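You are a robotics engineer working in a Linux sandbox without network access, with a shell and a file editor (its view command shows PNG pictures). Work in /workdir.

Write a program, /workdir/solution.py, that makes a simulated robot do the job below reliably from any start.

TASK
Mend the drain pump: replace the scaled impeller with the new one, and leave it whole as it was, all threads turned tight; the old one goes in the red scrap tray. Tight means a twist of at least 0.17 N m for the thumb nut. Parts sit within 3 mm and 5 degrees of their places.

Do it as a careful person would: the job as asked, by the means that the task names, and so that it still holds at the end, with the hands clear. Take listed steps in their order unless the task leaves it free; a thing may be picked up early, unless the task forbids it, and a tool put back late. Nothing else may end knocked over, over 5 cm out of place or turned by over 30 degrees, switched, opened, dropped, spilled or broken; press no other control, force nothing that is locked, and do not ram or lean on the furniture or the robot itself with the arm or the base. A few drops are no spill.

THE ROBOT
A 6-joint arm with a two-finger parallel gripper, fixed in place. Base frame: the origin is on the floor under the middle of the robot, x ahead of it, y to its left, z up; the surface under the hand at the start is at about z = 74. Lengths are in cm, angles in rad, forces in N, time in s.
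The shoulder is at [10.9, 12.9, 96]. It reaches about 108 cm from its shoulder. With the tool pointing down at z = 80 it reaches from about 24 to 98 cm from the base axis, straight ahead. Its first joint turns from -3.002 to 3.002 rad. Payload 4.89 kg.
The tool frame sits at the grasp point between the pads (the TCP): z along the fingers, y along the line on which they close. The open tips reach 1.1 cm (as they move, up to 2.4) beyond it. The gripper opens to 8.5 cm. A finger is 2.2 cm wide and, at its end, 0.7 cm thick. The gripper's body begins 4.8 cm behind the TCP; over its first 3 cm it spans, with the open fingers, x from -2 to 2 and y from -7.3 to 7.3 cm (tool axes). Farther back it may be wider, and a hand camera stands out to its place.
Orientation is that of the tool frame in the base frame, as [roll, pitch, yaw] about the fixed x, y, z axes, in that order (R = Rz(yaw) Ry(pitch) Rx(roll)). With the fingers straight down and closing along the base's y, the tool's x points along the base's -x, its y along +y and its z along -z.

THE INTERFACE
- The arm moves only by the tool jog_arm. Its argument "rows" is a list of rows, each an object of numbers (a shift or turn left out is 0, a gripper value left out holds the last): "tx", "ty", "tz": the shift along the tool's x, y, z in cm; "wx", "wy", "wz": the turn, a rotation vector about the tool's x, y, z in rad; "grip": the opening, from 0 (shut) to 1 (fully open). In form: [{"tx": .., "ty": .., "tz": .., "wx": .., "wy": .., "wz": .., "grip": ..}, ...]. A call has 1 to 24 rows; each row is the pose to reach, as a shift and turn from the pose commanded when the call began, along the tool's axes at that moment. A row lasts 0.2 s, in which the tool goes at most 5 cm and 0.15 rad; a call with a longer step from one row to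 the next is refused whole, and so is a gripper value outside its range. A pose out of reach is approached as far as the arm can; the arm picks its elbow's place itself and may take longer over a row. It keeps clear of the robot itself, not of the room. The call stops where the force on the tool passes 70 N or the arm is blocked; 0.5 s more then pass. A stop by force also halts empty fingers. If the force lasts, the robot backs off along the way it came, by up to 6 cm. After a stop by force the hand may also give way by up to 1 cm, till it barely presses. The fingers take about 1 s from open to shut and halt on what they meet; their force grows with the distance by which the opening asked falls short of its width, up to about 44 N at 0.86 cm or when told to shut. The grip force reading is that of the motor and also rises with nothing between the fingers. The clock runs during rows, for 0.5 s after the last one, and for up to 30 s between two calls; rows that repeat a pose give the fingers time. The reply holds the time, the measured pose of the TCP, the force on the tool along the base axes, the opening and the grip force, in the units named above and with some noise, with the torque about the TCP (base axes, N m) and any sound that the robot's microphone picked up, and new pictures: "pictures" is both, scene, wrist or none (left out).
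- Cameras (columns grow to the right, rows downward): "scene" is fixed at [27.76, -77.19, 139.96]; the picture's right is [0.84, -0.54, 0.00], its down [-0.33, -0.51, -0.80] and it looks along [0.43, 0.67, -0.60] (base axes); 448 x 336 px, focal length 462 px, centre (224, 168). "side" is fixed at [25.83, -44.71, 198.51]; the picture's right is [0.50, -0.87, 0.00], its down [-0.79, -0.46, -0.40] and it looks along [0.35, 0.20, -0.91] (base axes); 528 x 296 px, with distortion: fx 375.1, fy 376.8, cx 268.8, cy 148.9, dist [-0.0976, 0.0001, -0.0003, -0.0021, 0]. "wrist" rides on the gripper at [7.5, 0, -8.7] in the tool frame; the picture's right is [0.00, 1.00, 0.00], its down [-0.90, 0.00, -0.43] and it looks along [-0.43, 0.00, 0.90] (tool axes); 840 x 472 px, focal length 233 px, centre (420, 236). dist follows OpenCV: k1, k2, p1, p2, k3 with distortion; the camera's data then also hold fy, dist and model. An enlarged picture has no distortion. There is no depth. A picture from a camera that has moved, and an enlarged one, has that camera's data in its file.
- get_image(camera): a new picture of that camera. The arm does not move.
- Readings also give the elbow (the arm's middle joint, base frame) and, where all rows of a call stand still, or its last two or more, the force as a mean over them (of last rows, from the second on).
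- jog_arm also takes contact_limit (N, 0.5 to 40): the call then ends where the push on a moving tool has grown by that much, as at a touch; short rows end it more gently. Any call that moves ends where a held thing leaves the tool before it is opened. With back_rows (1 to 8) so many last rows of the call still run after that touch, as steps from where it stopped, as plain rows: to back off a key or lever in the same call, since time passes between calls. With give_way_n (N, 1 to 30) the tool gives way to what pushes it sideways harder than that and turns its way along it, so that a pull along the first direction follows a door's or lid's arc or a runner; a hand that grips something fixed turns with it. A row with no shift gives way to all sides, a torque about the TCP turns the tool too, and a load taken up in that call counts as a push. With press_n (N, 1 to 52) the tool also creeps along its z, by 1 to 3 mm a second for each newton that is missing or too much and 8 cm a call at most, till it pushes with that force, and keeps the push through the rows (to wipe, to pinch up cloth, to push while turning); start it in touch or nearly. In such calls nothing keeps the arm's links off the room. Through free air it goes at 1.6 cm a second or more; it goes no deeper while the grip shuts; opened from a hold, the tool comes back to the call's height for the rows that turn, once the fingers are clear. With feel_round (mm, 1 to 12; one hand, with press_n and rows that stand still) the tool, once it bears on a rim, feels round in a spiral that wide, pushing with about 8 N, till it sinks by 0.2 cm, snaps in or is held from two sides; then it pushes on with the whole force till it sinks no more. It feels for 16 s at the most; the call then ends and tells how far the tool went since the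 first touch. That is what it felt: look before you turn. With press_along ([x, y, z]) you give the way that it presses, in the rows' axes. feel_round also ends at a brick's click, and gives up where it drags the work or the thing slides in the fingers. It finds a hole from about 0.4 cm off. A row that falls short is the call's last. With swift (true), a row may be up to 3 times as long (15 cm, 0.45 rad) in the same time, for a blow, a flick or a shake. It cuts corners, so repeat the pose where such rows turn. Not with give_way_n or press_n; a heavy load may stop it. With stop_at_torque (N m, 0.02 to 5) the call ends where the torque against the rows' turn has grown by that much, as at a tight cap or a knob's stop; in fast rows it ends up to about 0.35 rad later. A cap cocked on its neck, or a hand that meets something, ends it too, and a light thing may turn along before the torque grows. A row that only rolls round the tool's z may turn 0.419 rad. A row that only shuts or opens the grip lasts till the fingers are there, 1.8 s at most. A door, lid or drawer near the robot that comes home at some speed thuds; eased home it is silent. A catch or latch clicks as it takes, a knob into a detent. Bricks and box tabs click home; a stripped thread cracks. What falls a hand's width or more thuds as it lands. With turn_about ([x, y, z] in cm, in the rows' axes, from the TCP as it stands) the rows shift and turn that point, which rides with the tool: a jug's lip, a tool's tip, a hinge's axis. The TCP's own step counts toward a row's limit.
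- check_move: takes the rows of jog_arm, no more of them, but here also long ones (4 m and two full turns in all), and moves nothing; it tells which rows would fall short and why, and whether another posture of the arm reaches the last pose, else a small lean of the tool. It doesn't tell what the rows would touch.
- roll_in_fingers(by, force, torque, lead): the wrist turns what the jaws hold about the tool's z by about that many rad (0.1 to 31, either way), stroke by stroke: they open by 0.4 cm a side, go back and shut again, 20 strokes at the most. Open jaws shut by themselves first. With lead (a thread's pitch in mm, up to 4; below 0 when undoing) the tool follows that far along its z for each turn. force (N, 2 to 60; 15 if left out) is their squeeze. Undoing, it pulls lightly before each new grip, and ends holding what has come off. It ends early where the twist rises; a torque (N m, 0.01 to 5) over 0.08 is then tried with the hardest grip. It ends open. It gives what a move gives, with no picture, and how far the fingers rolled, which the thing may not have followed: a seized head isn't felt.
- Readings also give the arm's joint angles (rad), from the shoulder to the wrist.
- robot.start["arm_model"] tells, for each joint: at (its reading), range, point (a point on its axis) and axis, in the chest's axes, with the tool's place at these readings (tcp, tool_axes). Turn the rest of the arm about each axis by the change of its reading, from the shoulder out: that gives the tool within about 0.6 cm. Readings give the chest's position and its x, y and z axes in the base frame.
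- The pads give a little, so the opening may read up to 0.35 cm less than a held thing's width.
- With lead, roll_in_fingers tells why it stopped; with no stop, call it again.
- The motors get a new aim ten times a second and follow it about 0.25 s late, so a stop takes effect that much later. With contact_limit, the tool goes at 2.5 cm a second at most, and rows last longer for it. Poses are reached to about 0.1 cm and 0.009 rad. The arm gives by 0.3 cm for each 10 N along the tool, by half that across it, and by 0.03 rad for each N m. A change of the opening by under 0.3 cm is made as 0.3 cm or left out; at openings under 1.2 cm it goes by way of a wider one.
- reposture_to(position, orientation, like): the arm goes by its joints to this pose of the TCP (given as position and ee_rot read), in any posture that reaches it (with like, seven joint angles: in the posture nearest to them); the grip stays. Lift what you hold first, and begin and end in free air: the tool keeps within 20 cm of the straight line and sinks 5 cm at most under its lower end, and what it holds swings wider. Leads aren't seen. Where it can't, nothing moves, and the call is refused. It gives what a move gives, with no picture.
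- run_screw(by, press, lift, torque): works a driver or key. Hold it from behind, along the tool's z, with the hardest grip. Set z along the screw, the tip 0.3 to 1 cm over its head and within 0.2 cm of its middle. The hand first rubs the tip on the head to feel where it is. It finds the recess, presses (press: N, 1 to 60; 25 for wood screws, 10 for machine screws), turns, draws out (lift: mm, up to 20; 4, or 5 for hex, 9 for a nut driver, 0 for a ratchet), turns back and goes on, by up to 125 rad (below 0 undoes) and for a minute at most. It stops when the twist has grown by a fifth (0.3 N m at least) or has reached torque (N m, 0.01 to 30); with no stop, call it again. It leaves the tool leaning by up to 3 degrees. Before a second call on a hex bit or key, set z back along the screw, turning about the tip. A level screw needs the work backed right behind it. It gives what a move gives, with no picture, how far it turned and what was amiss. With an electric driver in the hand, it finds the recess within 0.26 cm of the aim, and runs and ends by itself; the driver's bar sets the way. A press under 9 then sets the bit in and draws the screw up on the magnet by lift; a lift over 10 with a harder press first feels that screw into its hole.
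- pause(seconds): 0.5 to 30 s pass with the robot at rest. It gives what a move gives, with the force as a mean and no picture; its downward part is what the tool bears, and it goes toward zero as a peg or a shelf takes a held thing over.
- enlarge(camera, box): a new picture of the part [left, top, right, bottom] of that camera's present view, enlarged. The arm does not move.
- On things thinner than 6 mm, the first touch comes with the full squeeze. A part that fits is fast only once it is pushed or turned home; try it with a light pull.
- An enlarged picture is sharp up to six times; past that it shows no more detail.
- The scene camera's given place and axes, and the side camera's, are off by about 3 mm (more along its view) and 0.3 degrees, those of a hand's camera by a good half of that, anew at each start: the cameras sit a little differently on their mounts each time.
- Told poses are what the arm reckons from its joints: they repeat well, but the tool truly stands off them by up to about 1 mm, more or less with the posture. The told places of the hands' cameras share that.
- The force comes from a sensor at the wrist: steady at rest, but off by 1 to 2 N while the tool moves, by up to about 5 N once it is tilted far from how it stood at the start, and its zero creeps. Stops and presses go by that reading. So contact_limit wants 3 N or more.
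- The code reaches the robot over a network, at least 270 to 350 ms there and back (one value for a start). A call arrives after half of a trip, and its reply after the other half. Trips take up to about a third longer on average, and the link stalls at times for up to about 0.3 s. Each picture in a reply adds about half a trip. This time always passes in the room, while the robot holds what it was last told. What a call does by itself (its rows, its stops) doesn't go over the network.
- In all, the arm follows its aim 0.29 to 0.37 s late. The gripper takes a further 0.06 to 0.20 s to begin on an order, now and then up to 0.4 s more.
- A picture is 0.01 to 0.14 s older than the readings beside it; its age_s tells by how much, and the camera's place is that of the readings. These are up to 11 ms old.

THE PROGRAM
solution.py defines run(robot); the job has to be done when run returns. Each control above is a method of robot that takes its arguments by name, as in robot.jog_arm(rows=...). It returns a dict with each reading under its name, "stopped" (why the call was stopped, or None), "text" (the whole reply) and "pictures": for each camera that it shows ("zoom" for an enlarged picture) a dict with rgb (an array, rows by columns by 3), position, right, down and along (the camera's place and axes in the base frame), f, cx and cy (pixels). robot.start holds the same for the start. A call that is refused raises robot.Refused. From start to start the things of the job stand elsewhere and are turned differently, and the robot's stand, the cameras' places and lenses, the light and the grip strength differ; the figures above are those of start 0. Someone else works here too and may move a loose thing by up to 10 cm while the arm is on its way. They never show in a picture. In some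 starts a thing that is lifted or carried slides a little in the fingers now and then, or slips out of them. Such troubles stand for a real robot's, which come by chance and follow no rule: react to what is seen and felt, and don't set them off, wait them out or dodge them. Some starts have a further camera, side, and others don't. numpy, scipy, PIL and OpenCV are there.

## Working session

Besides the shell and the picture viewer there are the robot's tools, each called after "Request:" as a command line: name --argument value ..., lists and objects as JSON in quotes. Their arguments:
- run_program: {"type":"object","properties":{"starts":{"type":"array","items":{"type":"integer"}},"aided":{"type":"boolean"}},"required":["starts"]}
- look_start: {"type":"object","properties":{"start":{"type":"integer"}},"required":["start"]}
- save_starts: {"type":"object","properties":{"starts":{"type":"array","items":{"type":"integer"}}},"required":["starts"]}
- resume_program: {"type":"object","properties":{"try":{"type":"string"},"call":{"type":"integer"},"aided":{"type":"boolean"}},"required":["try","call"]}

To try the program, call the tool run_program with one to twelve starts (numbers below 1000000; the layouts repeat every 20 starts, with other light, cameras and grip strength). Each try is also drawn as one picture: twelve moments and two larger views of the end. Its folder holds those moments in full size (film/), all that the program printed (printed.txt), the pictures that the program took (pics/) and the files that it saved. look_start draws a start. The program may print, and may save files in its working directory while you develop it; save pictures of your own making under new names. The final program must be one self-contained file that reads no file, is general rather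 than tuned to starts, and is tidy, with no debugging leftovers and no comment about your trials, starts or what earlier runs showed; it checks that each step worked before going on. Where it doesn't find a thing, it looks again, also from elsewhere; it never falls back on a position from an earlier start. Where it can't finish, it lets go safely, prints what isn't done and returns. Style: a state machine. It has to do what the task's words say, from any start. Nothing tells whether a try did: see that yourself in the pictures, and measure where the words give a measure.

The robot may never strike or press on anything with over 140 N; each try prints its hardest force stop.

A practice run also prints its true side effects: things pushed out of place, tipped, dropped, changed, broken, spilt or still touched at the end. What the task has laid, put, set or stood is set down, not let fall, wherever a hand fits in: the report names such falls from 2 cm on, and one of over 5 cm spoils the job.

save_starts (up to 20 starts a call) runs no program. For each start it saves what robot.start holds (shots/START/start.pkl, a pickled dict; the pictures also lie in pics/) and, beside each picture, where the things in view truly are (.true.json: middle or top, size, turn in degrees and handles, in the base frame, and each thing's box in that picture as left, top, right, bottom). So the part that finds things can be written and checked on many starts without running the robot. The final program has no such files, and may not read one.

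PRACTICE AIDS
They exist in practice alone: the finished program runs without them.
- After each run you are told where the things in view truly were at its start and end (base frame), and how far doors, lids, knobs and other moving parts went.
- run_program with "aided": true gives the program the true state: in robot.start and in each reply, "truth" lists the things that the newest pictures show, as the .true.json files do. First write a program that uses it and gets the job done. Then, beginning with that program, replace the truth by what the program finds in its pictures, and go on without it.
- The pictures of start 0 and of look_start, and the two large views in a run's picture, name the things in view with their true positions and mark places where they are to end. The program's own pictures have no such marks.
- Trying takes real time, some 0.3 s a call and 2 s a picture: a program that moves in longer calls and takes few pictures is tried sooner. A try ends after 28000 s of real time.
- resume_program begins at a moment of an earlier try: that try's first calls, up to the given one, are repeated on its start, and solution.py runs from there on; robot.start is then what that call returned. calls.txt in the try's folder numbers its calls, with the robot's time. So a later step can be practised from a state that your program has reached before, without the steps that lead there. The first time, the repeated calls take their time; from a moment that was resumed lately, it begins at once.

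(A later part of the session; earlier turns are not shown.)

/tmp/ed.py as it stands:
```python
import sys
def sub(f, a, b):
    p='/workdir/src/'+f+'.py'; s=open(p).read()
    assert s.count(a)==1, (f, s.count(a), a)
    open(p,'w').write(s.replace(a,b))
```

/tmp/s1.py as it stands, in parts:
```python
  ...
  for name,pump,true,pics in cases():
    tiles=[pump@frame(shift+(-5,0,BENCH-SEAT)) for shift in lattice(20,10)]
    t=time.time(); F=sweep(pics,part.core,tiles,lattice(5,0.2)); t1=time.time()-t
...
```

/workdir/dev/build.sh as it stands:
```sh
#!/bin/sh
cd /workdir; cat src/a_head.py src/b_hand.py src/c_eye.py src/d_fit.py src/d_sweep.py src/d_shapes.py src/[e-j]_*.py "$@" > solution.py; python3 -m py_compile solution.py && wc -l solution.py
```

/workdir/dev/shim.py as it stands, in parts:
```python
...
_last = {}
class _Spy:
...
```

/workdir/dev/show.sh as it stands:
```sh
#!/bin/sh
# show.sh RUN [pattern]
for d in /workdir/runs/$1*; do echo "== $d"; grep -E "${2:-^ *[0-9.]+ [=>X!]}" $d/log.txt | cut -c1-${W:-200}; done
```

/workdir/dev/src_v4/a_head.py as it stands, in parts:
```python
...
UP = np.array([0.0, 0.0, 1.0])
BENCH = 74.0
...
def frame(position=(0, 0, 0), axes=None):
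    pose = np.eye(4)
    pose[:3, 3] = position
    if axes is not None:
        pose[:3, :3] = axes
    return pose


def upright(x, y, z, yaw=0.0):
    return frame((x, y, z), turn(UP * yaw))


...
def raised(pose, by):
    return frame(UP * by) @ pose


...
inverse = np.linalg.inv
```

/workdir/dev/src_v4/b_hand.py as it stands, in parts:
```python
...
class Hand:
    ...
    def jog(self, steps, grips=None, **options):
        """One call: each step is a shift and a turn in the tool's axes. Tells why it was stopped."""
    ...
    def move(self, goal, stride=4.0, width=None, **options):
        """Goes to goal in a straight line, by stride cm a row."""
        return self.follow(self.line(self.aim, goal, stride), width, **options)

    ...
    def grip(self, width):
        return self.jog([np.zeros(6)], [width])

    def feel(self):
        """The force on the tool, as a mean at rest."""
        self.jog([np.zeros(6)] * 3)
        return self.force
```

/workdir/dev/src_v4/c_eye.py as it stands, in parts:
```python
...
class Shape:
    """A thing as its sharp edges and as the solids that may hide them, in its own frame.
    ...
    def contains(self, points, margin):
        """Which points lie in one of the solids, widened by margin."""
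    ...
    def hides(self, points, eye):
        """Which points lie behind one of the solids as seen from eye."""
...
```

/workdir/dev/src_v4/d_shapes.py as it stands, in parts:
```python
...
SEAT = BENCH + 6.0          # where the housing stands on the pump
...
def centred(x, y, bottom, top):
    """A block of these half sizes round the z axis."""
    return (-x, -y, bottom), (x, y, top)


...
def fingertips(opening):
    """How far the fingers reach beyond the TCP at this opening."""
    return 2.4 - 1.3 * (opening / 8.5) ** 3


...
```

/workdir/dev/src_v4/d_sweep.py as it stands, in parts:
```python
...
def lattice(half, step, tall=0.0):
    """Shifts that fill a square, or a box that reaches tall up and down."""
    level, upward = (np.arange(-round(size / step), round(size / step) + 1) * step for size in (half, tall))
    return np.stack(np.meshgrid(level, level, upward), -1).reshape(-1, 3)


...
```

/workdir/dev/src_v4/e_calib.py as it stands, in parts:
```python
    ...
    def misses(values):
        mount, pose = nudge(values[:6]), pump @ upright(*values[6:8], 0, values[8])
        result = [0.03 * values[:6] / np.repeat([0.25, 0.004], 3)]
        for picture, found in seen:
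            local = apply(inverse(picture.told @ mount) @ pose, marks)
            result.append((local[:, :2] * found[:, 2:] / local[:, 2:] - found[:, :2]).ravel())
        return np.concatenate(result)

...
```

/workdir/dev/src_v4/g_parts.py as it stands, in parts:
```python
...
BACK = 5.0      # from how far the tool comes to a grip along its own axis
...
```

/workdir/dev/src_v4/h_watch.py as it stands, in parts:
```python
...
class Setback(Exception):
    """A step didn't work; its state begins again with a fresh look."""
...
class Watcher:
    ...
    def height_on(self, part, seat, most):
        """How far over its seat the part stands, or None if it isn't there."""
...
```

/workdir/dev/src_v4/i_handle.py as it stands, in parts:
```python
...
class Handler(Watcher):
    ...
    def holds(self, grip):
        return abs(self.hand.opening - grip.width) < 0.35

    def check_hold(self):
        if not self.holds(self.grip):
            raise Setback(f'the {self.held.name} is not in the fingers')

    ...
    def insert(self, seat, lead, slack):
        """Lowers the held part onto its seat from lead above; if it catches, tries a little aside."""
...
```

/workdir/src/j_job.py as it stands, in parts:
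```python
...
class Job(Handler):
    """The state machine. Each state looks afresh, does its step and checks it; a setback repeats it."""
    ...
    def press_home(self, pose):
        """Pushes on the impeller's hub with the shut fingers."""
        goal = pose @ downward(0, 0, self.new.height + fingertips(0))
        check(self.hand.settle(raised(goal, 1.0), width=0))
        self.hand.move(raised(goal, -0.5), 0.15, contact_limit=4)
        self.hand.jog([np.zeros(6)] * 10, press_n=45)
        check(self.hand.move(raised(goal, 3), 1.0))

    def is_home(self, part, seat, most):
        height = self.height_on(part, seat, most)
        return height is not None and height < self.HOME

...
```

```bash
cd /workdir; cat > /tmp/e2.py <<'EOF'
import sys; sys.path.insert(0,'/tmp')
from ed import sub
sub('h_watch', "tiles = [place @ frame(shift + (x, y, SEAT)) for shift in lattice(30, 10)]",
 "tiles = [frame(shift) @ place @ frame((x, y, SEAT)) for shift in lattice(30, 10)]")
sub('h_watch', "tiles = [self.pump @ frame(shift + (-5, 0, BENCH - SEAT)) for shift in lattice(20, 10)]",
 "tiles = [frame(shift) @ self.pump @ frame((-5, 0, BENCH - SEAT)) for shift in lattice(30, 10)]")
sub('j_job', """        if self.is_home(self.new, seat, 1.7):
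            return
        if self.new.sure:
            self.press_home(self.new.pose)
""", """        if self.height_on(self.new, seat, 1.7) is not None:
            self.press_home(self.new.pose)
""")
sub('j_job', """        self.hand.move(raised(goal, -0.5), 0.15, contact_limit=4)
        self.hand.jog([np.zeros(6)] * 10, press_n=45)
""", """        self.hand.move(raised(goal, -3.0), 0.17, contact_limit=35)
""")
sub('j_job', "HOME = 0.15 ", "HOME = 0.22 ")
sub('i_handle', "return abs(self.hand.opening - grip.width) < 0.35", "return -0.35 < self.hand.opening - grip.width < 0.15")
sub('i_handle', """        self.held, self.grip, self.grasp = part, grip, inverse(hand.pose) @ part.pose
        self.check_hold()
        self.misses.pop()
""", """        if not self.holds(grip):
            raise Setback(f'the fingers have not shut on the {part.name} alone')
        self.held, self.grip, self.grasp = part, grip, inverse(hand.pose) @ part.pose
        self.misses.pop()
""")
sub('i_handle', """        if part and self.holds(self.grip):
            with contextlib""", """        if part and hand.opening > 0.5:
            with contextlib""")
sub('i_handle', """        if part and self.holds(self.grip):
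            hand.move(raised""", """        if part and hand.opening > 0.5:
            hand.move(raised""")
sub('g_parts', """        met = np.sum(wide.hides(points, ahead) | shut.hides(points, ahead)
                     | wide.hides(points + BACK * UP, -1e4 * tool[2, :3]))
""", """        between = Shape(blocks=[centred(1.15, self.width / 2, -5, fingertips(self.width) - 0.3)])
        met = between.contains(others, 0).sum() + np.sum(wide.hides(points, ahead) | shut.hides(points, ahead)
                                                         | wide.hides(points + BACK * UP, -1e4 * tool[2, :3]))
""")
EOF
python3 /tmp/e2.py
cat > dev/resume.py <<'EOF'

def run(robot):
    job = Job(_Spy(robot)); _last['job'] = job
    def setup():
        job.pump = upright(*_S['pump'][:2], SEAT, math.radians(_S['pump'][2])); job.mount = frame(_S['mount'])
        for name, part in dict(housing=job.housing, old=job.old, new=job.new, right=job.nuts[-1], left=job.nuts[1]).items():
            x, y, z, yaw, sure = _S[name]
            part.pose, part.sure = job.pump @ upright(x, y, z - 6, math.radians(yaw)), sure
    job.find_pump = setup
    for name, keep in _S['only'].items():
        f = getattr(job, name)
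        setattr(job, name, (lambda f, keep: lambda *a: f(*a) if keep is True or (keep and a == keep) else None)(f, keep))
    job.run()
EOF
cat > /tmp/S.py <<'EOF'
_S = dict(pump=(57.38, 40.95, 0.1), mount=(-0.02, 0.06, -0.03), housing=(0, 0, 6, 0, True), old=(0, 0, 6.3, 0, True), new=(0.8, -13.5, 0, -79, True),
  right=(-12, -9, 0, 0, True), left=(1.6, 11, 0, 0, False),
  only=dict(remove_nut=(1,), remove_housing=False, scrap_old=False, fit_new=False, fit_housing=False, fit_nut=False, tighten=False, inspect=False))
EOF
dev/build.sh dev/shim.py /tmp/S.py dev/resume.py; sed -i 's/tiles=\[pump@frame(shift+(-5,0,BENCH-SEAT)) for shift in lattice(20,10)\]/tiles=[frame(shift)@pump@frame((-5,0,BENCH-SEAT)) for shift in lattice(30,10)]/' /tmp/s1.py; python3 /tmp/s1.py | cut -c1-90
```

```text
1533 solution.py
022_start1 [-10.3 -12.4] rank [0] [(0.69, 0.64)] other 0.27 0.17 0.5 2.0
022_start2 [ -7.2 -13.5] rank [0] [(0.7, 0.61)] other 0.28 0.19 0.5 1.9
022_start3 [ -3.8 -19.4] rank [0] [(0.58, 0.54)] other 0.25 0.19 0.5 1.9
022_start4 [ -0.4 -16.6] rank [0] [(0.61, 0.62)] other 0.29 0.22 0.5 1.9
022_start5 [ -9.4 -10. ] rank [0] [(0.71, 0.6)] other 0.25 0.19 0.4 1.9
022_start6 [-18.3  -9. ] rank [0] [(0.66, 0.59)] other 0.28 0.19 0.5 1.9
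022_start8 [-12.2   2.3] rank [0] [(0.52, 0.58)] other 0.28 0.17 0.4 1.9
022_start9 [ -1.4 -14.2] rank [0] [(0.64, 0.62)] other 0.26 0.18 0.4 1.9
024_start1 [-10.3 -12.4] rank [0] [(0.68, 0.63)] other 0.28 0.16 0.5 2.0
024_start10 [ 11.4 -13.1] rank [0] [(0.52, 0.46)] other 0.24 0.18 0.5 1.9
024_start12 [-14.9 -16.7] rank [0] [(0.64, 0.64)] other 0.29 0.26 0.5 1.9
024_start13 [  4.4 -15. ] rank [0] [(0.4, 0.45)] other 0.26 0.19 0.5 1.9
024_start2 [ -7.1 -13.5] rank [0] [(0.68, 0.6)] other 0.29 0.19 0.5 1.9
024_start3 [ -3.7 -19.4] rank [0] [(0.59, 0.59)] other 0.22 0.2 0.4 1.9
024_start4 [ -0.4 -16.6] rank [0] [(0.64, 0.62)] other 0.28 0.21 0.4 1.9
024_start8 [-12.2   2.3] rank [0] [(0.52, 0.6)] other 0.28 0.15 0.4 1.9
028_start100 [  7.5 -12.8] rank [0] [(0.57, 0.52)] other 0.28 0.21 0.5 2.0
028_start105 [ -9.4 -10. ] rank [0] [(0.63, 0.61)] other 0.25 0.2 0.5 1.9
028_start106 [-18.3  -8.9] rank [0] [(0.67, 0.61)] other 0.28 0.17 0.5 1.8
028_start107 [-21.6   7.3] rank [0] [(0.53, 0.57)] other 0.26 0.2 0.5 1.9
028_start109 [ -1.4 -14.2] rank [0] [(0.69, 0.62)] other 0.26 0.21 0.4 1.9
028_start111 [11.   3.9] rank [0] [(0.55, 0.54)] other 0.25 0.22 0.4 1.8
028_start114 [  0.8 -13.5] rank [0] [(0.6, 0.59)] other 0.26 0.22 0.5 1.9
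028_start115 [ 14.8 -18.6] rank [0] [(0.37, 0.35)] other 0.29 0.22 0.4 1.9
028_start116 [-12.4  -3.3] rank [0] [(0.63, 0.58)] other 0.25 0.2 0.4 1.8
028_start117 [-13.2   2. ] rank [0] [(0.62, 0.64)] other 0.27 0.2 0.4 1.8
028_start118 [-13.    4.8] rank [0] [(0.63, 0.63)] other 0.27 0.18 0.4 2.0
028_start119 [14.3 -4.8] rank [0] [(0.53, 0.53)] other 0.24 0.19 0.5 1.8
```

Request:
resume_program --try "runs/028_start114" --call 130 --aided true

```text
start 114: the program ran to its end; ended at 641 s after 211 calls; force stops 0; side effects: none; picture: runs/029_start114/film.png
truly, at the start (base frame, cm): new impeller middle [58.1, 27.5, 75.2], turned -169.0 degrees; pump housing middle [56.1, 41.0, 83.0], turned -90.0 degrees; thumb nut middle [57.3, 46.2, 82.8], turned -90.0 degrees; thumb nut middle [57.3, 35.8, 82.8], turned -90.0 degrees; scrap tray top [56.0, 54.7, 74.4], turned -170.0 degrees; steel plunger middle [58.3, 4.2, 76.1], turned 90.0 degrees; steel plunger middle [53.3, 4.2, 76.1], turned 90.0 degrees; steel plunger middle [63.3, 4.2, 76.1], turned 90.0 degrees; rubber diaphragm middle [55.9, 10.8, 75.1], turned 90.0 degrees; grey seal tray middle [60.8, 7.8, 74.7], turned -90.0 degrees; rubber diaphragm middle [60.5, 10.8, 75.1], turned 90.0 degrees; rubber diaphragm middle [51.3, 10.8, 75.1], turned 90.0 degrees; flow limiter middle [65.8, 10.8, 75.6], turned 90.0 degrees; mesh strainer middle [70.3, 4.2, 75.4], turned 90.0 degrees; brass hose union middle [71.0, 10.8, 77.2], turned 90.0 degrees; clamp bar middle [72.1, -15.0, 75.6], turned -90.0 degrees
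truly, at the end (base frame, cm): new impeller middle [58.1, 27.5, 75.2], turned -169.0 degrees; pump housing middle [56.1, 41.0, 83.0], turned -90.0 degrees; thumb nut middle [45.3, 50.0, 76.2], turned 100.0 degrees; thumb nut middle [45.3, 32.0, 76.2], turned -39.0 degrees; scrap tray top [56.4, 56.4, 74.4], turned -161.0 degrees; red scrap tray middle [56.4, 56.4, 75.5], turned -161.0 degrees; drain pump leaflet middle [79.7, 53.5, 87.3], turned -80.0 degrees
take off the left thumb nut: the fingers have not shut on the thumb nut alone
take off the left thumb nut: the fingers have not shut on the thumb nut alone
take off the left thumb nut: the move was stopped: stopped in row 15: the held thing left the tool; the commanded pose is now the measured one
The pump is mended.
```

```bash
cd /workdir; W=170 dev/show.sh 029_start114 | grep -vE "height_on|stop_at_torque|find_pose.*q=0\.[0-4]|take_stock" | head -36
```

```text
== /workdir/runs/029_start114
   0.0 > remove_nut [1] #1
 311.9 = find_pose #26 thumb nut clue=[ 1.6 11.   2.2] q=0.69 at=[ 1.7 11.   1. ] err=[ 0.13 -0.09 -0.05] dyaw=0.0 tilt=81.3/81 9s
 311.9 = best_grip #30 thumb nut rank=1.0 w=2.48 open=3.9 clear=False lean=14 slope=0.00 land=9
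 332.6 = recognise #32 thumb nut q=0.61 at=[ 1.7 11.   1. ] err=[ 0.14 -0.08 -0.05] dyaw=0.0 tilt=81.3/81
 348.0 X remove_nut: the fingers have not shut on the thumb nut alone q=0.61 s=[0.62, 0.61, 0.51]
 348.0 > let_go [] #40
 351.4 > remove_nut [1] #42
 381.2 = find_pose #61 thumb nut clue=[ 3.4 12.6  2.1] q=0.65 at=[ 1.7 10.7  1. ] err=[ 0.07 -0.04 -0.06] dyaw=0.0 tilt=80.9/81 10s
 381.2 = best_grip #64 thumb nut rank=1.0 w=2.48 open=3.9 clear=False lean=2 slope=0.00 land=24
 401.2 = recognise #66 thumb nut q=0.6 at=[ 1.7 10.7  1. ] err=[ 0.08 -0.04 -0.06] dyaw=0.0 tilt=80.9/81
 416.7 X remove_nut: the fingers have not shut on the thumb nut alone q=0.6 s=[0.63, 0.62, 0.52]
 416.7 > let_go [] #74
 420.0 > remove_nut [1] #76
 449.8 = find_pose #95 thumb nut clue=[ 1.7 10.7  1. ] q=0.63 at=[ 1.8 10.2  1. ] err=[ 0.05 -0.11 -0.05] dyaw=0.0 tilt=81.1/81 10s
 449.8 = best_grip #102 thumb nut rank=1.6 w=4.4 open=5.8 clear=False lean=9 slope=0.15 land=82
 474.8 = recognise #105 thumb nut q=0.66 at=[ 1.8 10.3  1. ] err=[ 0.06 -0.09 -0.05] dyaw=0.0 tilt=81.1/81
 490.5 = best_grip #118 thumb nut rank=1.0 w=2.48 open=3.9 clear=True lean=44 slope=0.00 land=0
 490.5 = righting_pose #118 at=[-18.    0.    1.1] tilt=81 lean=9
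 496.3 ! #120 jog_ 23  p=[46.83, 44.63, 79.86] q6=1.061 F=[0.3, 0.2, -0.5] Tz=0.02 o=0.25 stopped in row 15: the held thing left the tool; the commanded pose is now the m
 496.3 X remove_nut: the move was stopped: stopped in row 15: the held thing left the tool; the commanded pose is now the measured one q=0.66 s=[0.65, 0.62, 0.55]
 496.3 > let_go [] #120
 500.1 > remove_nut [1] #122
 528.6 = find_pose #141 thumb nut clue=[-17.   -4.8   0.9] q=0.64 at=[-17.6  -4.    1. ] err=[ 0.02 -0.14 -0.07] dyaw=0.0 tilt=80.7/81 10s
 528.6 = best_grip #142 thumb nut rank=1.0 w=2.48 open=3.9 clear=True lean=43 slope=0.00 land=0
 546.5 = recognise #145 thumb nut q=0.81 at=[-17.5  -3.9   1. ] err=[ 0.04 -0.05 -0.07] dyaw=0.0 tilt=80.7/81
 561.8 = righting_pose #158 at=[-18.    0.    2.2] tilt=0 lean=38
 572.4 = look_in_hand #163 thumb nut q=0.75 slid=[ 0.03 -0.11 -0.01] [-0.  -0.1 -0.2] err=[ 0.09 -0.05 -0.05] dyaw=0.0 tilt=0.1/0
 581.1 = lower #169 [-18.1  -0.   -0.1] -0.04
 584.5 = recognise #172 thumb nut q=0.81 at=[-18.1  -0.    2.2] err=[ 0.06 -0.02 -0.05] dyaw=0.0 tilt=0.0/0
 599.5 = best_grip #183 thumb nut rank=0.0 w=2.48 open=3.9 clear=True lean=0 slope=0.00 land=0
 605.3 = recognise #185 thumb nut q=0.88 at=[-18.1  -0.1   2.2] err=[ 0.09 -0.06 -0.05] dyaw=0.0 tilt=0.0/0
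 625.7 = look_in_hand #200 thumb nut q=0.92 slid=[-0.07  0.04  0.05] [ 0.1 -0.9  0.4] err=[ 0.07 -0.1  -0.02] dyaw=0.0 tilt=0.8/1
 634.5 = lower #206 [-12.   9.  -0.] 0.01
 637.9 = recognise #209 thumb nut q=0.92 at=[-12.    9.    2.2] err=[ 0.07 -0.06  0.  ] dyaw=0.0 tilt=0.0/0
```

```bash
cd /workdir; cat > /tmp/e3.py <<'EOF'
import sys; sys.path.insert(0,'/tmp')
from ed import sub
sub('i_handle', """        part, hand = self.held, self.hand
        if part and""", """        part, hand = self.held, self.hand
        hand.feel()
        if part and""")
EOF
python3 /tmp/e3.py; dev/build.sh dev/shim.py dev/drop2.py
```

```text
1550 solution.py
```

Request:
run_program --starts '[121,122,123,124,128,130,131,132,133,134,135,139]' --aided true

```text
start 121: the program ran to its end; ended at 776 s after 463 calls; force stops 0; side effects: none; picture: runs/030_start121/film.png
truly, at the start (base frame, cm): new impeller middle [31.4, 42.0, 75.2], turned -160.0 degrees; pump housing middle [19.0, 51.1, 83.0], turned 0.0 degrees; thumb nut middle [13.8, 52.3, 82.8], turned 0.0 degrees; thumb nut middle [24.2, 52.3, 82.8], turned 0.0 degrees; scaled impeller middle [19.0, 52.3, 81.5], turned 0.0 degrees; scrap tray top [4.1, 50.9, 74.4], turned -99.0 degrees; red scrap tray middle [4.1, 50.9, 75.5], turned -99.0 degrees; drain pump leaflet middle [7.7, 71.7, 87.3], turned 4.0 degrees
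truly, at the end (base frame, cm): new impeller middle [31.4, 42.0, 75.2], turned -160.0 degrees; pump housing middle [21.0, 18.6, 77.0], turned -12.0 degrees; thumb nut middle [10.0, 40.3, 76.2], turned 113.0 degrees; thumb nut middle [25.5, 38.7, 76.2], turned 108.0 degrees; scaled impeller middle [19.0, 52.3, 81.5], turned 0.0 degrees; scrap tray top [4.1, 50.9, 74.4], turned -99.0 degrees; red scrap tray middle [4.1, 50.9, 75.5], turned -99.0 degrees
take off the left thumb nut: the move was stopped: test drop
lift off the housing: the move was stopped: test drop
lift off the housing: the move was stopped: out of reach
lift off the housing: the move was stopped: out of reach
lift off the housing: the move was stopped: out of reach
lift off the housing: the move was stopped: out of reach
lift off the housing: the move was stopped: out of reach
lift off the housing: the move was stopped: out of reach
lift off the housing: the move was stopped: out of reach
lift off the housing: the move was stopped: out of reach
lift off the housing: the move was stopped: out of reach
lift off the housing: the move was stopped: out of reach
lift off the housing: the move was stopped: out of reach
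Not done: lift off the housing; put the scaled impeller in the scrap tray; fit the new impeller; put the housing back; screw on the right thumb nut; screw on the left thumb nut; tighten the left thumb nut; tighten the right thumb nut; check the work.
real 668

start 122: the program ran to its end; ended at 886 s after 467 calls; force stops 0; side effects: none; picture: runs/030_start122/film.png
truly, at the start (base frame, cm): new impeller middle [32.5, 45.1, 75.2], turned -154.0 degrees; pump housing middle [19.0, 51.1, 83.0], turned 0.0 degrees; thumb nut middle [13.8, 52.3, 82.8], turned 0.0 degrees; thumb nut middle [24.2, 52.3, 82.8], turned 0.0 degrees; scaled impeller middle [19.0, 52.3, 81.5], turned 0.0 degrees; scrap tray top [2.0, 53.3, 74.4], turned 0.0 degrees; rubber diaphragm middle [49.2, 46.3, 75.1], turned -180.0 degrees; steel plunger middle [55.8, 48.3, 76.1], turned -180.0 degrees; rubber diaphragm middle [49.2, 50.9, 75.1], turned -180.0 degrees
truly, at the end (base frame, cm): new impeller middle [19.0, 52.3, 81.5], turned 179.0 degrees; pump housing middle [19.0, 51.1, 83.0], turned 0.0 degrees; thumb nut middle [13.8, 52.3, 82.8], turned 80.0 degrees; thumb nut middle [24.2, 52.3, 82.8], turned 96.0 degrees; scaled impeller middle [2.1, 53.2, 75.6], turned 0.0 degrees; scrap tray top [2.0, 53.3, 74.4], turned 0.0 degrees; red scrap tray middle [2.0, 53.3, 75.5], turned 0.0 degrees; drain pump leaflet middle [5.6, 75.7, 87.3], turned -10.0 degrees; rubber diaphragm middle [49.2, 50.9, 75.1], turned -180.0 degrees; rubber diaphragm middle [49.2, 55.5, 75.1], turned -180.0 degrees; rubber diaphragm middle [49.2, 46.3, 75.1], turned -180.0 degrees; flow limiter middle [49.2, 60.8, 75.6], turned -180.0 degrees; brass hose union middle [49.2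, 66.0, 77.2], turned -180.0 degrees; grey seal tray middle [52.2, 55.8, 74.7], turned 0.0 degrees; steel plunger middle [55.8, 53.3, 76.1], turned -180.0 degrees; steel plunger middle [55.8, 48.3, 76.1], turned -180.0 degrees
The pump is mended.
real 750

start 123: the program ran to its end; ended at 932 s after 484 calls; force stops 0; side effects: none; picture: runs/030_start123/film.png
truly, at the start (base frame, cm): new impeller middle [53.5, -48.4, 75.2], turned 169.0 degrees; pump housing middle [56.1, -29.0, 83.0], turned -90.0 degrees; thumb nut middle [57.3, -23.8, 82.8], turned -90.0 degrees; thumb nut middle [57.3, -34.2, 82.8], turned -90.0 degrees; scaled impeller middle [57.3, -29.0, 81.5], turned -90.0 degrees; scrap tray top [55.9, -14.3, 74.4], turned 112.0 degrees; drain pump leaflet middle [78.0, -17.3, 87.3], turned -93.0 degrees; red scrap tray middle [55.9, -14.3, 75.5], turned 112.0 degrees
truly, at the end (base frame, cm): new impeller middle [57.3, -29.0, 81.5], turned 179.0 degrees; pump housing middle [56.1, -29.0, 83.0], turned -90.0 degrees; thumb nut middle [57.3, -23.8, 82.8], turned 7.0 degrees; thumb nut middle [57.3, -34.2, 82.8], turned 13.0 degrees; scaled impeller middle [55.9, -14.5, 75.6], turned -91.0 degrees; scrap tray top [55.9, -14.3, 74.4], turned 112.0 degrees; red scrap tray middle [55.9, -14.3, 75.5], turned 112.0 degrees; drain pump leaflet middle [78.0, -17.3, 87.3], turned -93.0 degrees; rubber diaphragm middle [55.9, -59.2, 75.1], turned 90.0 degrees; rubber diaphragm middle [60.5, -59.2, 75.1], turned 90.0 degrees; rubber diaphragm middle [51.3, -59.2, 75.1], turned 90.0 degrees; flow limiter middle [65.8, -59.2, 75.6], turned 90.0 degrees; brass hose union middle [71.0, -59.2, 77.2], turned 90.0 degrees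; grey seal tray middle [60.8, -62.2, 74.7], turned -90.0 degrees; steel plunger middle [58.3, -65.8, 76.1], turned 90.0 degrees; steel plunger middle [53.3, -65.8, 76.1], turned 90.0 degrees
The pump is mended.
real 758

start 124: the program ran to its end; ended at 1299 s after 652 calls; force stops 0; side effects: none; picture: runs/030_start124/film.png
truly, at the start (base frame, cm): new impeller middle [56.9, -45.6, 75.2], turned -88.0 degrees; pump housing middle [56.1, -29.0, 83.0], turned -90.0 degrees; thumb nut middle [57.3, -23.8, 82.8], turned -90.0 degrees; thumb nut middle [57.3, -34.2, 82.8], turned -90.0 degrees; scaled impeller middle [57.3, -29.0, 81.5], turned -90.0 degrees; scrap tray top [58.3, -12.0, 74.4], turned -90.0 degrees; rubber diaphragm middle [51.3, -59.2, 75.1], turned 90.0 degrees; rubber diaphragm middle [55.9, -59.2, 75.1], turned 90.0 degrees; rubber diaphragm middle [60.5, -59.2, 75.1], turned 90.0 degrees; steel plunger middle [53.3, -65.8, 76.1], turned 90.0 degrees; flow limiter middle [65.8, -59.2, 75.6], turned 90.0 degrees; grey seal tray middle [60.8, -62.2, 74.7], turned -90.0 degrees; steel plunger middle [58.3, -65.8, 76.1], turned 90.0 degrees; brass hose union middle [71.0, -59.2, 77.2], turned 90.0 degrees; steel plunger middle [63.3, -65.8, 76.1], turned 90.0 degrees; red scrap tray middle [58.3, -12.0, 75.5], turned -90.0 degrees
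truly, at the end (base frame, cm): new impeller middle [57.3, -29.0, 81.5], turned -89.0 degrees; pump housing middle [56.2, -29.0, 83.0], turned -90.0 degrees; thumb nut middle [57.3, -23.8, 82.8], turned 13.0 degrees; thumb nut middle [57.3, -34.2, 82.8], turned 13.0 degrees; scaled impeller middle [58.2, -12.0, 75.6], turned -90.0 degrees; scrap tray top [58.3, -12.0, 74.4], turned -90.0 degrees; red scrap tray middle [58.3, -12.0, 75.5], turned -90.0 degrees; drain pump leaflet middle [81.9, -18.3, 87.3], turned -93.0 degrees; rubber diaphragm middle [55.9, -59.2, 75.1], turned 90.0 degrees; rubber diaphragm middle [60.5, -59.2, 75.1], turned 90.0 degrees; rubber diaphragm middle [51.3, -59.2, 75.1], turned 90.0 degrees; flow limiter middle [65.8, -59.2, 75.6], turned 90.0 degrees; brass hose union middle [71.0, -59.2, 77.2], turned 90.0 degrees; grey seal tray middle [60.8, -62.2, 74.7], turned -90.0 degrees; steel plunger middle [58.3, -65.8, 76.1], turned 90.0 degrees; steel plunger middle [53.3, -65.8, 76.1], turned 90.0 degrees
lift off the housing: the move was stopped: test drop
lift off the housing: the housing is not where it was
fit the new impeller: the move was stopped: test drop
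screw on the left thumb nut: the move was stopped: test drop
The pump is mended.
real 1112

start 128: the program ran to its end; ended at 1304 s after 689 calls; force stops 0; side effects: none; picture: runs/030_start128/film.png
truly, at the start (base frame, cm): new impeller middle [45.1, -26.6, 75.2], turned -140.0 degrees; pump housing middle [56.1, -29.0, 83.0], turned -90.0 degrees; thumb nut middle [57.3, -23.8, 82.8], turned -90.0 degrees; thumb nut middle [57.3, -34.2, 82.8], turned -90.0 degrees; scaled impeller middle [57.3, -29.0, 81.5], turned -90.0 degrees; scrap tray top [55.4, -15.6, 74.4], turned 5.0 degrees
truly, at the end (base frame, cm): new impeller middle [57.3, -29.0, 81.5], turned 180.0 degrees; pump housing middle [56.1, -29.0, 83.0], turned -90.0 degrees; thumb nut middle [57.3, -23.8, 82.8], turned 6.0 degrees; thumb nut middle [57.3, -34.2, 82.8], turned 11.0 degrees; scaled impeller middle [55.5, -15.8, 75.6], turned -90.0 degrees; scrap tray top [55.4, -15.6, 74.4], turned 5.0 degrees; drain pump leaflet middle [77.7, -24.9, 87.3], turned -102.0 degrees; red scrap tray middle [55.4, -15.6, 75.5], turned 5.0 degrees; rubber diaphragm middle [55.9, -59.2, 75.1], turned 90.0 degrees; rubber diaphragm middle [60.5, -59.2, 75.1], turned 90.0 degrees; rubber diaphragm middle [51.3, -59.2, 75.1], turned 90.0 degrees; flow limiter middle [65.8, -59.2, 75.6], turned 90.0 degrees; brass hose union middle [71.0, -59.2, 77.2], turned 90.0 degrees; grey seal tray middle [60.8, -62.2, 74.7], turned -90.0 degrees; steel plunger middle [58.3, -65.8, 76.1], turned 90.0 degrees; steel plunger middle [53.3, -65.8, 76.1], turned 90.0 degrees
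lift off the housing: the move was stopped: test drop
put the scaled impeller in the scrap tray: the move was stopped: test drop
fit the new impeller: the move was stopped: test drop
put the housing back: the move was stopped: test drop
The pump is mended.
real 1084

start 130: the program ran to its end; ended at 1103 s after 573 calls; force stops 0; side effects: none; picture: runs/030_start130/film.png
truly, at the start (base frame, cm): new impeller middle [68.7, -37.1, 75.2], turned 65.0 degrees; pump housing middle [56.1, -24.0, 83.0], turned -90.0 degrees; thumb nut middle [57.3, -18.8, 82.8], turned -90.0 degrees; thumb nut middle [57.3, -29.2, 82.8], turned -90.0 degrees; scaled impeller middle [57.3, -24.0, 81.5], turned -90.0 degrees; scrap tray top [55.9, -9.2, 74.4], turned -61.0 degrees; rubber diaphragm middle [51.3, -54.2, 75.1], turned 90.0 degrees; steel plunger middle [53.3, -60.8, 76.1], turned 90.0 degrees; rubber diaphragm middle [55.9, -54.2, 75.1], turned 90.0 degrees; steel plunger middle [58.3, -60.8, 76.1], turned 90.0 degrees; rubber diaphragm middle [60.5, -54.2, 75.1], turned 90.0 degrees
truly, at the end (base frame, cm): new impeller middle [57.3, -24.0, 81.5], turned 90.0 degrees; pump housing middle [56.2, -24.0, 83.0], turned -90.0 degrees; thumb nut middle [57.3, -18.8, 82.8], turned 2.0 degrees; thumb nut middle [57.3, -29.2, 82.8], turned 26.0 degrees; scaled impeller middle [56.0, -9.3, 75.6], turned -90.0 degrees; scrap tray top [55.9, -9.2, 74.4], turned -61.0 degrees; red scrap tray middle [55.9, -9.2, 75.5], turned -61.0 degrees; drain pump leaflet middle [87.5, -21.5, 87.3], turned -88.0 degrees; rubber diaphragm middle [55.9, -54.2, 75.1], turned 90.0 degrees; rubber diaphragm middle [60.5, -54.2, 75.1], turned 90.0 degrees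; rubber diaphragm middle [51.3, -54.2, 75.1], turned 90.0 degrees; flow limiter middle [65.8, -54.2, 75.6], turned 90.0 degrees; brass hose union middle [71.0, -54.2, 77.2], turned 90.0 degrees; grey seal tray middle [60.8, -57.2, 74.7], turned -90.0 degrees; steel plunger middle [58.3, -60.8, 76.1], turned 90.0 degrees; steel plunger middle [53.3, -60.8, 76.1], turned 90.0 degrees
take off the right thumb nut: the move was stopped: stopped in row 14: the held thing left the tool; the commanded pose is now the measured one
put the scaled impeller in the scrap tray: the move was stopped: test drop
The pump is mended.
real 898

start 131: the program ran to its end; ended at 1148 s after 566 calls; force stops 0; side effects: none; picture: runs/030_start131/film.png
truly, at the start (base frame, cm): new impeller middle [80.3, 23.5, 75.2], turned 9.0 degrees; pump housing middle [74.3, 12.1, 83.0], turned -45.0 degrees; thumb nut middle [71.5, 16.6, 82.8], turned -45.0 degrees; thumb nut middle [78.8, 9.3, 82.8], turned -45.0 degrees; scrap tray top [63.9, 25.7, 74.4], turned -45.0 degrees
truly, at the end (base frame, cm): new impeller middle [75.2, 12.9, 81.5], turned 44.0 degrees; pump housing middle [74.3, 12.1, 83.0], turned -45.0 degrees; thumb nut middle [71.5, 16.6, 82.8], turned 53.0 degrees; thumb nut middle [78.8, 9.3, 82.8], turned 61.0 degrees; scaled impeller middle [63.8, 25.6, 75.6], turned -45.0 degrees; scrap tray top [63.9, 25.7, 74.4], turned -45.0 degrees; red scrap tray middle [63.9, 25.7, 75.5], turned -45.0 degrees; drain pump leaflet middle [86.3, 39.0, 87.3], turned -46.0 degrees; rubber diaphragm middle [95.5, -9.4, 75.1], turned 135.0 degrees; rubber diaphragm middle [98.8, -6.2, 75.1], turned 135.0 degrees; rubber diaphragm middle [92.3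, -12.7, 75.1], turned 135.0 degrees; flow limiter middle [102.5, -2.4, 75.6], turned 135.0 degrees; brass hose union middle [106.2, 1.3, 77.2], turned 135.0 degrees; grey seal tray middle [101.1, -8.1, 74.7], turned -45.0 degrees; steel plunger middle [101.9, -12.4, 76.1], turned 135.0 degrees; steel plunger middle [98.4, -15.9, 76.1], turned 135.0 degrees
lift off the housing: the move was stopped: test drop
The pump is mended.
real 989

start 132: the program ran to its end; ended at 1108 s after 564 calls; force stops 0; side effects: none; picture: runs/030_start132/film.png
truly, at the start (base frame, cm): new impeller middle [52.5, -50.8, 75.2], turned -110.0 degrees; pump housing middle [66.1, -34.0, 83.0], turned -90.0 degrees; thumb nut middle [67.3, -28.8, 82.8], turned -90.0 degrees; thumb nut middle [67.3, -39.2, 82.8], turned -90.0 degrees; scrap tray top [68.3, -17.0, 74.4], turned -90.0 degrees
truly, at the end (base frame, cm): new impeller middle [67.3, -34.0, 81.5], turned -90.0 degrees; pump housing middle [66.1, -34.0, 83.0], turned -90.0 degrees; thumb nut middle [67.3, -28.8, 82.8], turned 0.0 degrees; thumb nut middle [67.3, -39.2, 82.8], turned 9.0 degrees; scaled impeller middle [68.2, -17.1, 75.6], turned -90.0 degrees; scrap tray top [68.3, -17.0, 74.4], turned -90.0 degrees; drain pump leaflet middle [87.0, -29.8, 87.3], turned -97.0 degrees; red scrap tray middle [68.3, -17.0, 75.5], turned -90.0 degrees; rubber diaphragm middle [65.9, -64.2, 75.1], turned 90.0 degrees; rubber diaphragm middle [70.5, -64.2, 75.1], turned 90.0 degrees; rubber diaphragm middle [61.3, -64.2, 75.1], turned 90.0 degrees; flow limiter middle [75.8, -64.2, 75.6], turned 90.0 degrees; brass hose union middle [81.0, -64.2, 77.2], turned 90.0 degrees; grey seal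 tray middle [70.8, -67.2, 74.7], turned -90.0 degrees; steel plunger middle [68.3, -70.8, 76.1], turned 90.0 degrees; steel plunger middle [63.3, -70.8, 76.1], turned 90.0 degrees
lift off the housing: the move was stopped: test drop
put the housing back: the move was stopped: test drop
The pump is mended.
real 918

start 133: the program ran to its end; ended at 1282 s after 691 calls; force stops 0; side effects: none; picture: runs/030_start133/film.png
truly, at the start (base frame, cm): new impeller middle [61.8, 25.9, 75.2], turned 164.0 degrees; pump housing middle [56.1, 41.0, 83.0], turned -90.0 degrees; thumb nut middle [57.3, 46.2, 82.8], turned -90.0 degrees; thumb nut middle [57.3, 35.8, 82.8], turned -90.0 degrees; scrap tray top [58.3, 58.0, 74.4], turned -90.0 degrees
truly, at the end (base frame, cm): new impeller middle [57.3, 41.0, 81.5], turned 179.0 degrees; pump housing middle [56.1, 41.0, 83.0], turned -90.0 degrees; thumb nut middle [57.3, 46.2, 82.8], turned -65.0 degrees; thumb nut middle [57.3, 35.8, 82.8], turned 143.0 degrees; scaled impeller middle [58.3, 57.6, 75.6], turned -92.0 degrees; scrap tray top [58.3, 58.0, 74.4], turned -90.0 degrees; drain pump leaflet middle [80.8, 40.6, 87.3], turned -92.0 degrees; red scrap tray middle [58.3, 58.0, 75.5], turned -90.0 degrees; rubber diaphragm middle [55.9, 10.8, 75.1], turned 90.0 degrees; rubber diaphragm middle [60.5, 10.8, 75.1], turned 90.0 degrees; rubber diaphragm middle [51.3, 10.8, 75.1], turned 90.0 degrees; flow limiter middle [65.8, 10.8, 75.6], turned 90.0 degrees; brass hose union middle [71.0, 10.8, 77.2], turned 90.0 degrees; grey seal tray middle [60.8, 7.8, 74.7], turned -90.0 degrees; steel plunger middle [58.3, 4.2, 76.1], turned 90.0 degrees; steel plunger middle [53.3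, 4.2, 76.1], turned 90.0 degrees
take off the right thumb nut: the move was stopped: test drop
put the scaled impeller in the scrap tray: the move was stopped: test drop
screw on the right thumb nut: the move was stopped: test drop
The pump is mended.
real 1004

start 134: the program ran to its end; ended at 998 s after 534 calls; force stops 0; side effects: none; picture: runs/030_start134/film.png
truly, at the start (base frame, cm): new impeller middle [58.1, 27.5, 75.2], turned -169.0 degrees; pump housing middle [56.1, 41.0, 83.0], turned -90.0 degrees; thumb nut middle [57.3, 46.2, 82.8], turned -90.0 degrees; thumb nut middle [57.3, 35.8, 82.8], turned -90.0 degrees; scrap tray top [56.0, 54.7, 74.4], turned -170.0 degrees; rubber diaphragm middle [51.3, 10.8, 75.1], turned 90.0 degrees; rubber diaphragm middle [55.9, 10.8, 75.1], turned 90.0 degrees; steel plunger middle [53.3, 4.2, 76.1], turned 90.0 degrees; rubber diaphragm middle [60.5, 10.8, 75.1], turned 90.0 degrees; steel plunger middle [58.3, 4.2, 76.1], turned 90.0 degrees; grey seal tray middle [60.8, 7.8, 74.7], turned -90.0 degrees; flow limiter middle [65.8, 10.8, 75.6], turned 90.0 degrees
truly, at the end (base frame, cm): new impeller middle [57.3, 41.0, 81.5], turned -179.0 degrees; pump housing middle [56.1, 40.9, 83.0], turned -90.0 degrees; thumb nut middle [57.3, 46.2, 82.8], turned -64.0 degrees; thumb nut middle [57.3, 35.8, 82.8], turned -55.0 degrees; scaled impeller middle [56.1, 54.8, 75.6], turned -90.0 degrees; scrap tray top [56.0, 54.7, 74.4], turned -170.0 degrees; red scrap tray middle [56.0, 54.7, 75.5], turned -170.0 degrees; drain pump leaflet middle [79.7, 53.5, 87.3], turned -80.0 degrees; rubber diaphragm middle [55.9, 10.8, 75.1], turned 90.0 degrees; rubber diaphragm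 middle [60.5, 10.8, 75.1], turned 90.0 degrees; rubber diaphragm middle [51.3, 10.8, 75.1], turned 90.0 degrees; flow limiter middle [65.8, 10.8, 75.6], turned 90.0 degrees; brass hose union middle [71.0, 10.8, 77.2], turned 90.0 degrees; grey seal tray middle [60.8, 7.8, 74.7], turned -90.0 degrees; steel plunger middle [58.3, 4.2, 76.1], turned 90.0 degrees; steel plunger middle [53.3, 4.2, 76.1], turned 90.0 degrees
put the scaled impeller in the scrap tray: the move was stopped: test drop
The pump is mended.
real 821

start 135: the program ran to its end; ended at 1548 s after 772 calls; force stops 0; side effects: none; picture: runs/030_start135/film.png
truly, at the start (base frame, cm): new impeller middle [72.1, 32.3, 75.2], turned -62.0 degrees; pump housing middle [56.1, 51.0, 83.0], turned -90.0 degrees; thumb nut middle [57.3, 56.2, 82.8], turned -90.0 degrees; thumb nut middle [57.3, 45.8, 82.8], turned -90.0 degrees; scaled impeller middle [57.3, 51.0, 81.5], turned -90.0 degrees; scrap tray top [53.5, 65.0, 74.4], turned 26.0 degrees; rubber diaphragm middle [55.9, 20.8, 75.1], turned 90.0 degrees; rubber diaphragm middle [60.5, 20.8, 75.1], turned 90.0 degrees; rubber diaphragm middle [51.3, 20.8, 75.1], turned 90.0 degrees; flow limiter middle [65.8, 20.8, 75.6], turned 90.0 degrees; brass hose union middle [71.0, 20.8, 77.2], turned 90.0 degrees; steel plunger middle [58.3, 14.2, 76.1], turned 90.0 degrees; steel plunger middle [53.3, 14.2, 76.1], turned 90.0 degrees; grey seal tray middle [60.8, 17.8, 74.7], turned -90.0 degrees; steel plunger middle [63.3, 14.2, 76.1], turned 90.0 degrees; mesh strainer middle [70.3, 14.2, 75.4], turned 90.0 degrees
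truly, at the end (base frame, cm): new impeller middle [57.3, 51.0, 81.5], turned -91.0 degrees; pump housing middle [56.1, 51.0, 83.0], turned -90.0 degrees; thumb nut middle [57.3, 56.2, 82.8], turned -68.0 degrees; thumb nut middle [57.3, 45.8, 82.8], turned 134.0 degrees; scaled impeller middle [53.6, 64.9, 75.6], turned -89.0 degrees; scrap tray top [53.5, 65.0, 74.4], turned 26.0 degrees; red scrap tray middle [53.5, 65.0, 75.5], turned 26.0 degrees; drain pump leaflet middle [86.0, 59.8, 87.3], turned -96.0 degrees; rubber diaphragm middle [55.9, 20.8, 75.1], turned 90.0 degrees; rubber diaphragm middle [60.5, 20.8, 75.1], turned 90.0 degrees; rubber diaphragm middle [51.3, 20.8, 75.1], turned 90.0 degrees; flow limiter middle [65.8, 20.8, 75.6], turned 90.0 degrees; brass hose union middle [71.0, 20.8, 77.2], turned 90.0 degrees; grey seal tray middle [60.8, 17.8, 74.7], turned -90.0 degrees; steel plunger middle [58.3, 14.2, 76.1], turned 90.0 degrees; steel plunger middle [53.3, 14.2, 76.1], turned 90.0 degrees
take off the right thumb nut: the move was stopped: stopped in row 2: the held thing left the tool; the commanded pose is now the measured one
take off the right thumb nut: the thumb nut is not where it was
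lift off the housing: the move was stopped: test drop
The pump is mended.
real 1279

start 139: the program ran to its end; ended at 1311 s after 705 calls; force stops 0; side effects: none; picture: runs/030_start139/film.png
truly, at the start (base frame, cm): new impeller middle [32.1, 83.3, 75.2], turned -42.0 degrees; pump housing middle [17.8, 75.7, 83.0], turned -45.0 degrees; thumb nut middle [14.9, 80.3, 82.8], turned -45.0 degrees; thumb nut middle [22.3, 72.9, 82.8], turned -45.0 degrees; scaled impeller middle [18.6, 76.6, 81.5], turned -45.0 degrees; scrap tray top [9.3, 86.8, 74.4], turned 24.0 degrees
truly, at the end (base frame, cm): new impeller middle [18.6, 76.6, 81.5], turned 134.0 degrees; pump housing middle [17.8, 75.7, 83.0], turned -45.0 degrees; thumb nut middle [14.9, 80.3, 82.8], turned -19.0 degrees; thumb nut middle [22.3, 72.9, 82.8], turned -25.0 degrees; scaled impeller middle [9.3, 86.8, 75.6], turned -135.0 degrees; scrap tray top [9.3, 86.8, 74.4], turned 24.0 degrees; red scrap tray middle [9.3, 86.8, 75.5], turned 24.0 degrees; drain pump leaflet middle [40.7, 96.3, 87.3], turned -46.0 degrees; rubber diaphragm middle [39.0, 54.2, 75.1], turned 135.0 degrees; rubber diaphragm middle [42.2, 57.5, 75.1], turned 135.0 degrees; rubber diaphragm middle [35.7, 51.0, 75.1], turned 135.0 degrees; flow limiter middle [46.0, 61.2, 75.6], turned 135.0 degrees; brass hose union middle [49.6, 64.9, 77.2], turned 135.0 degrees; grey seal tray middle [44.5, 55.6, 74.7], turned -45.0 degrees; steel plunger middle [45.3, 51.3, 76.1], turned 135.0 degrees; steel plunger middle [41.8, 47.7, 76.1], turned 135.0 degrees
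take off the right thumb nut: the move was stopped: test drop
put the scaled impeller in the scrap tray: the move was stopped: test drop
fit the new impeller: the move was stopped: test drop
The pump is mended.
real 1024
```

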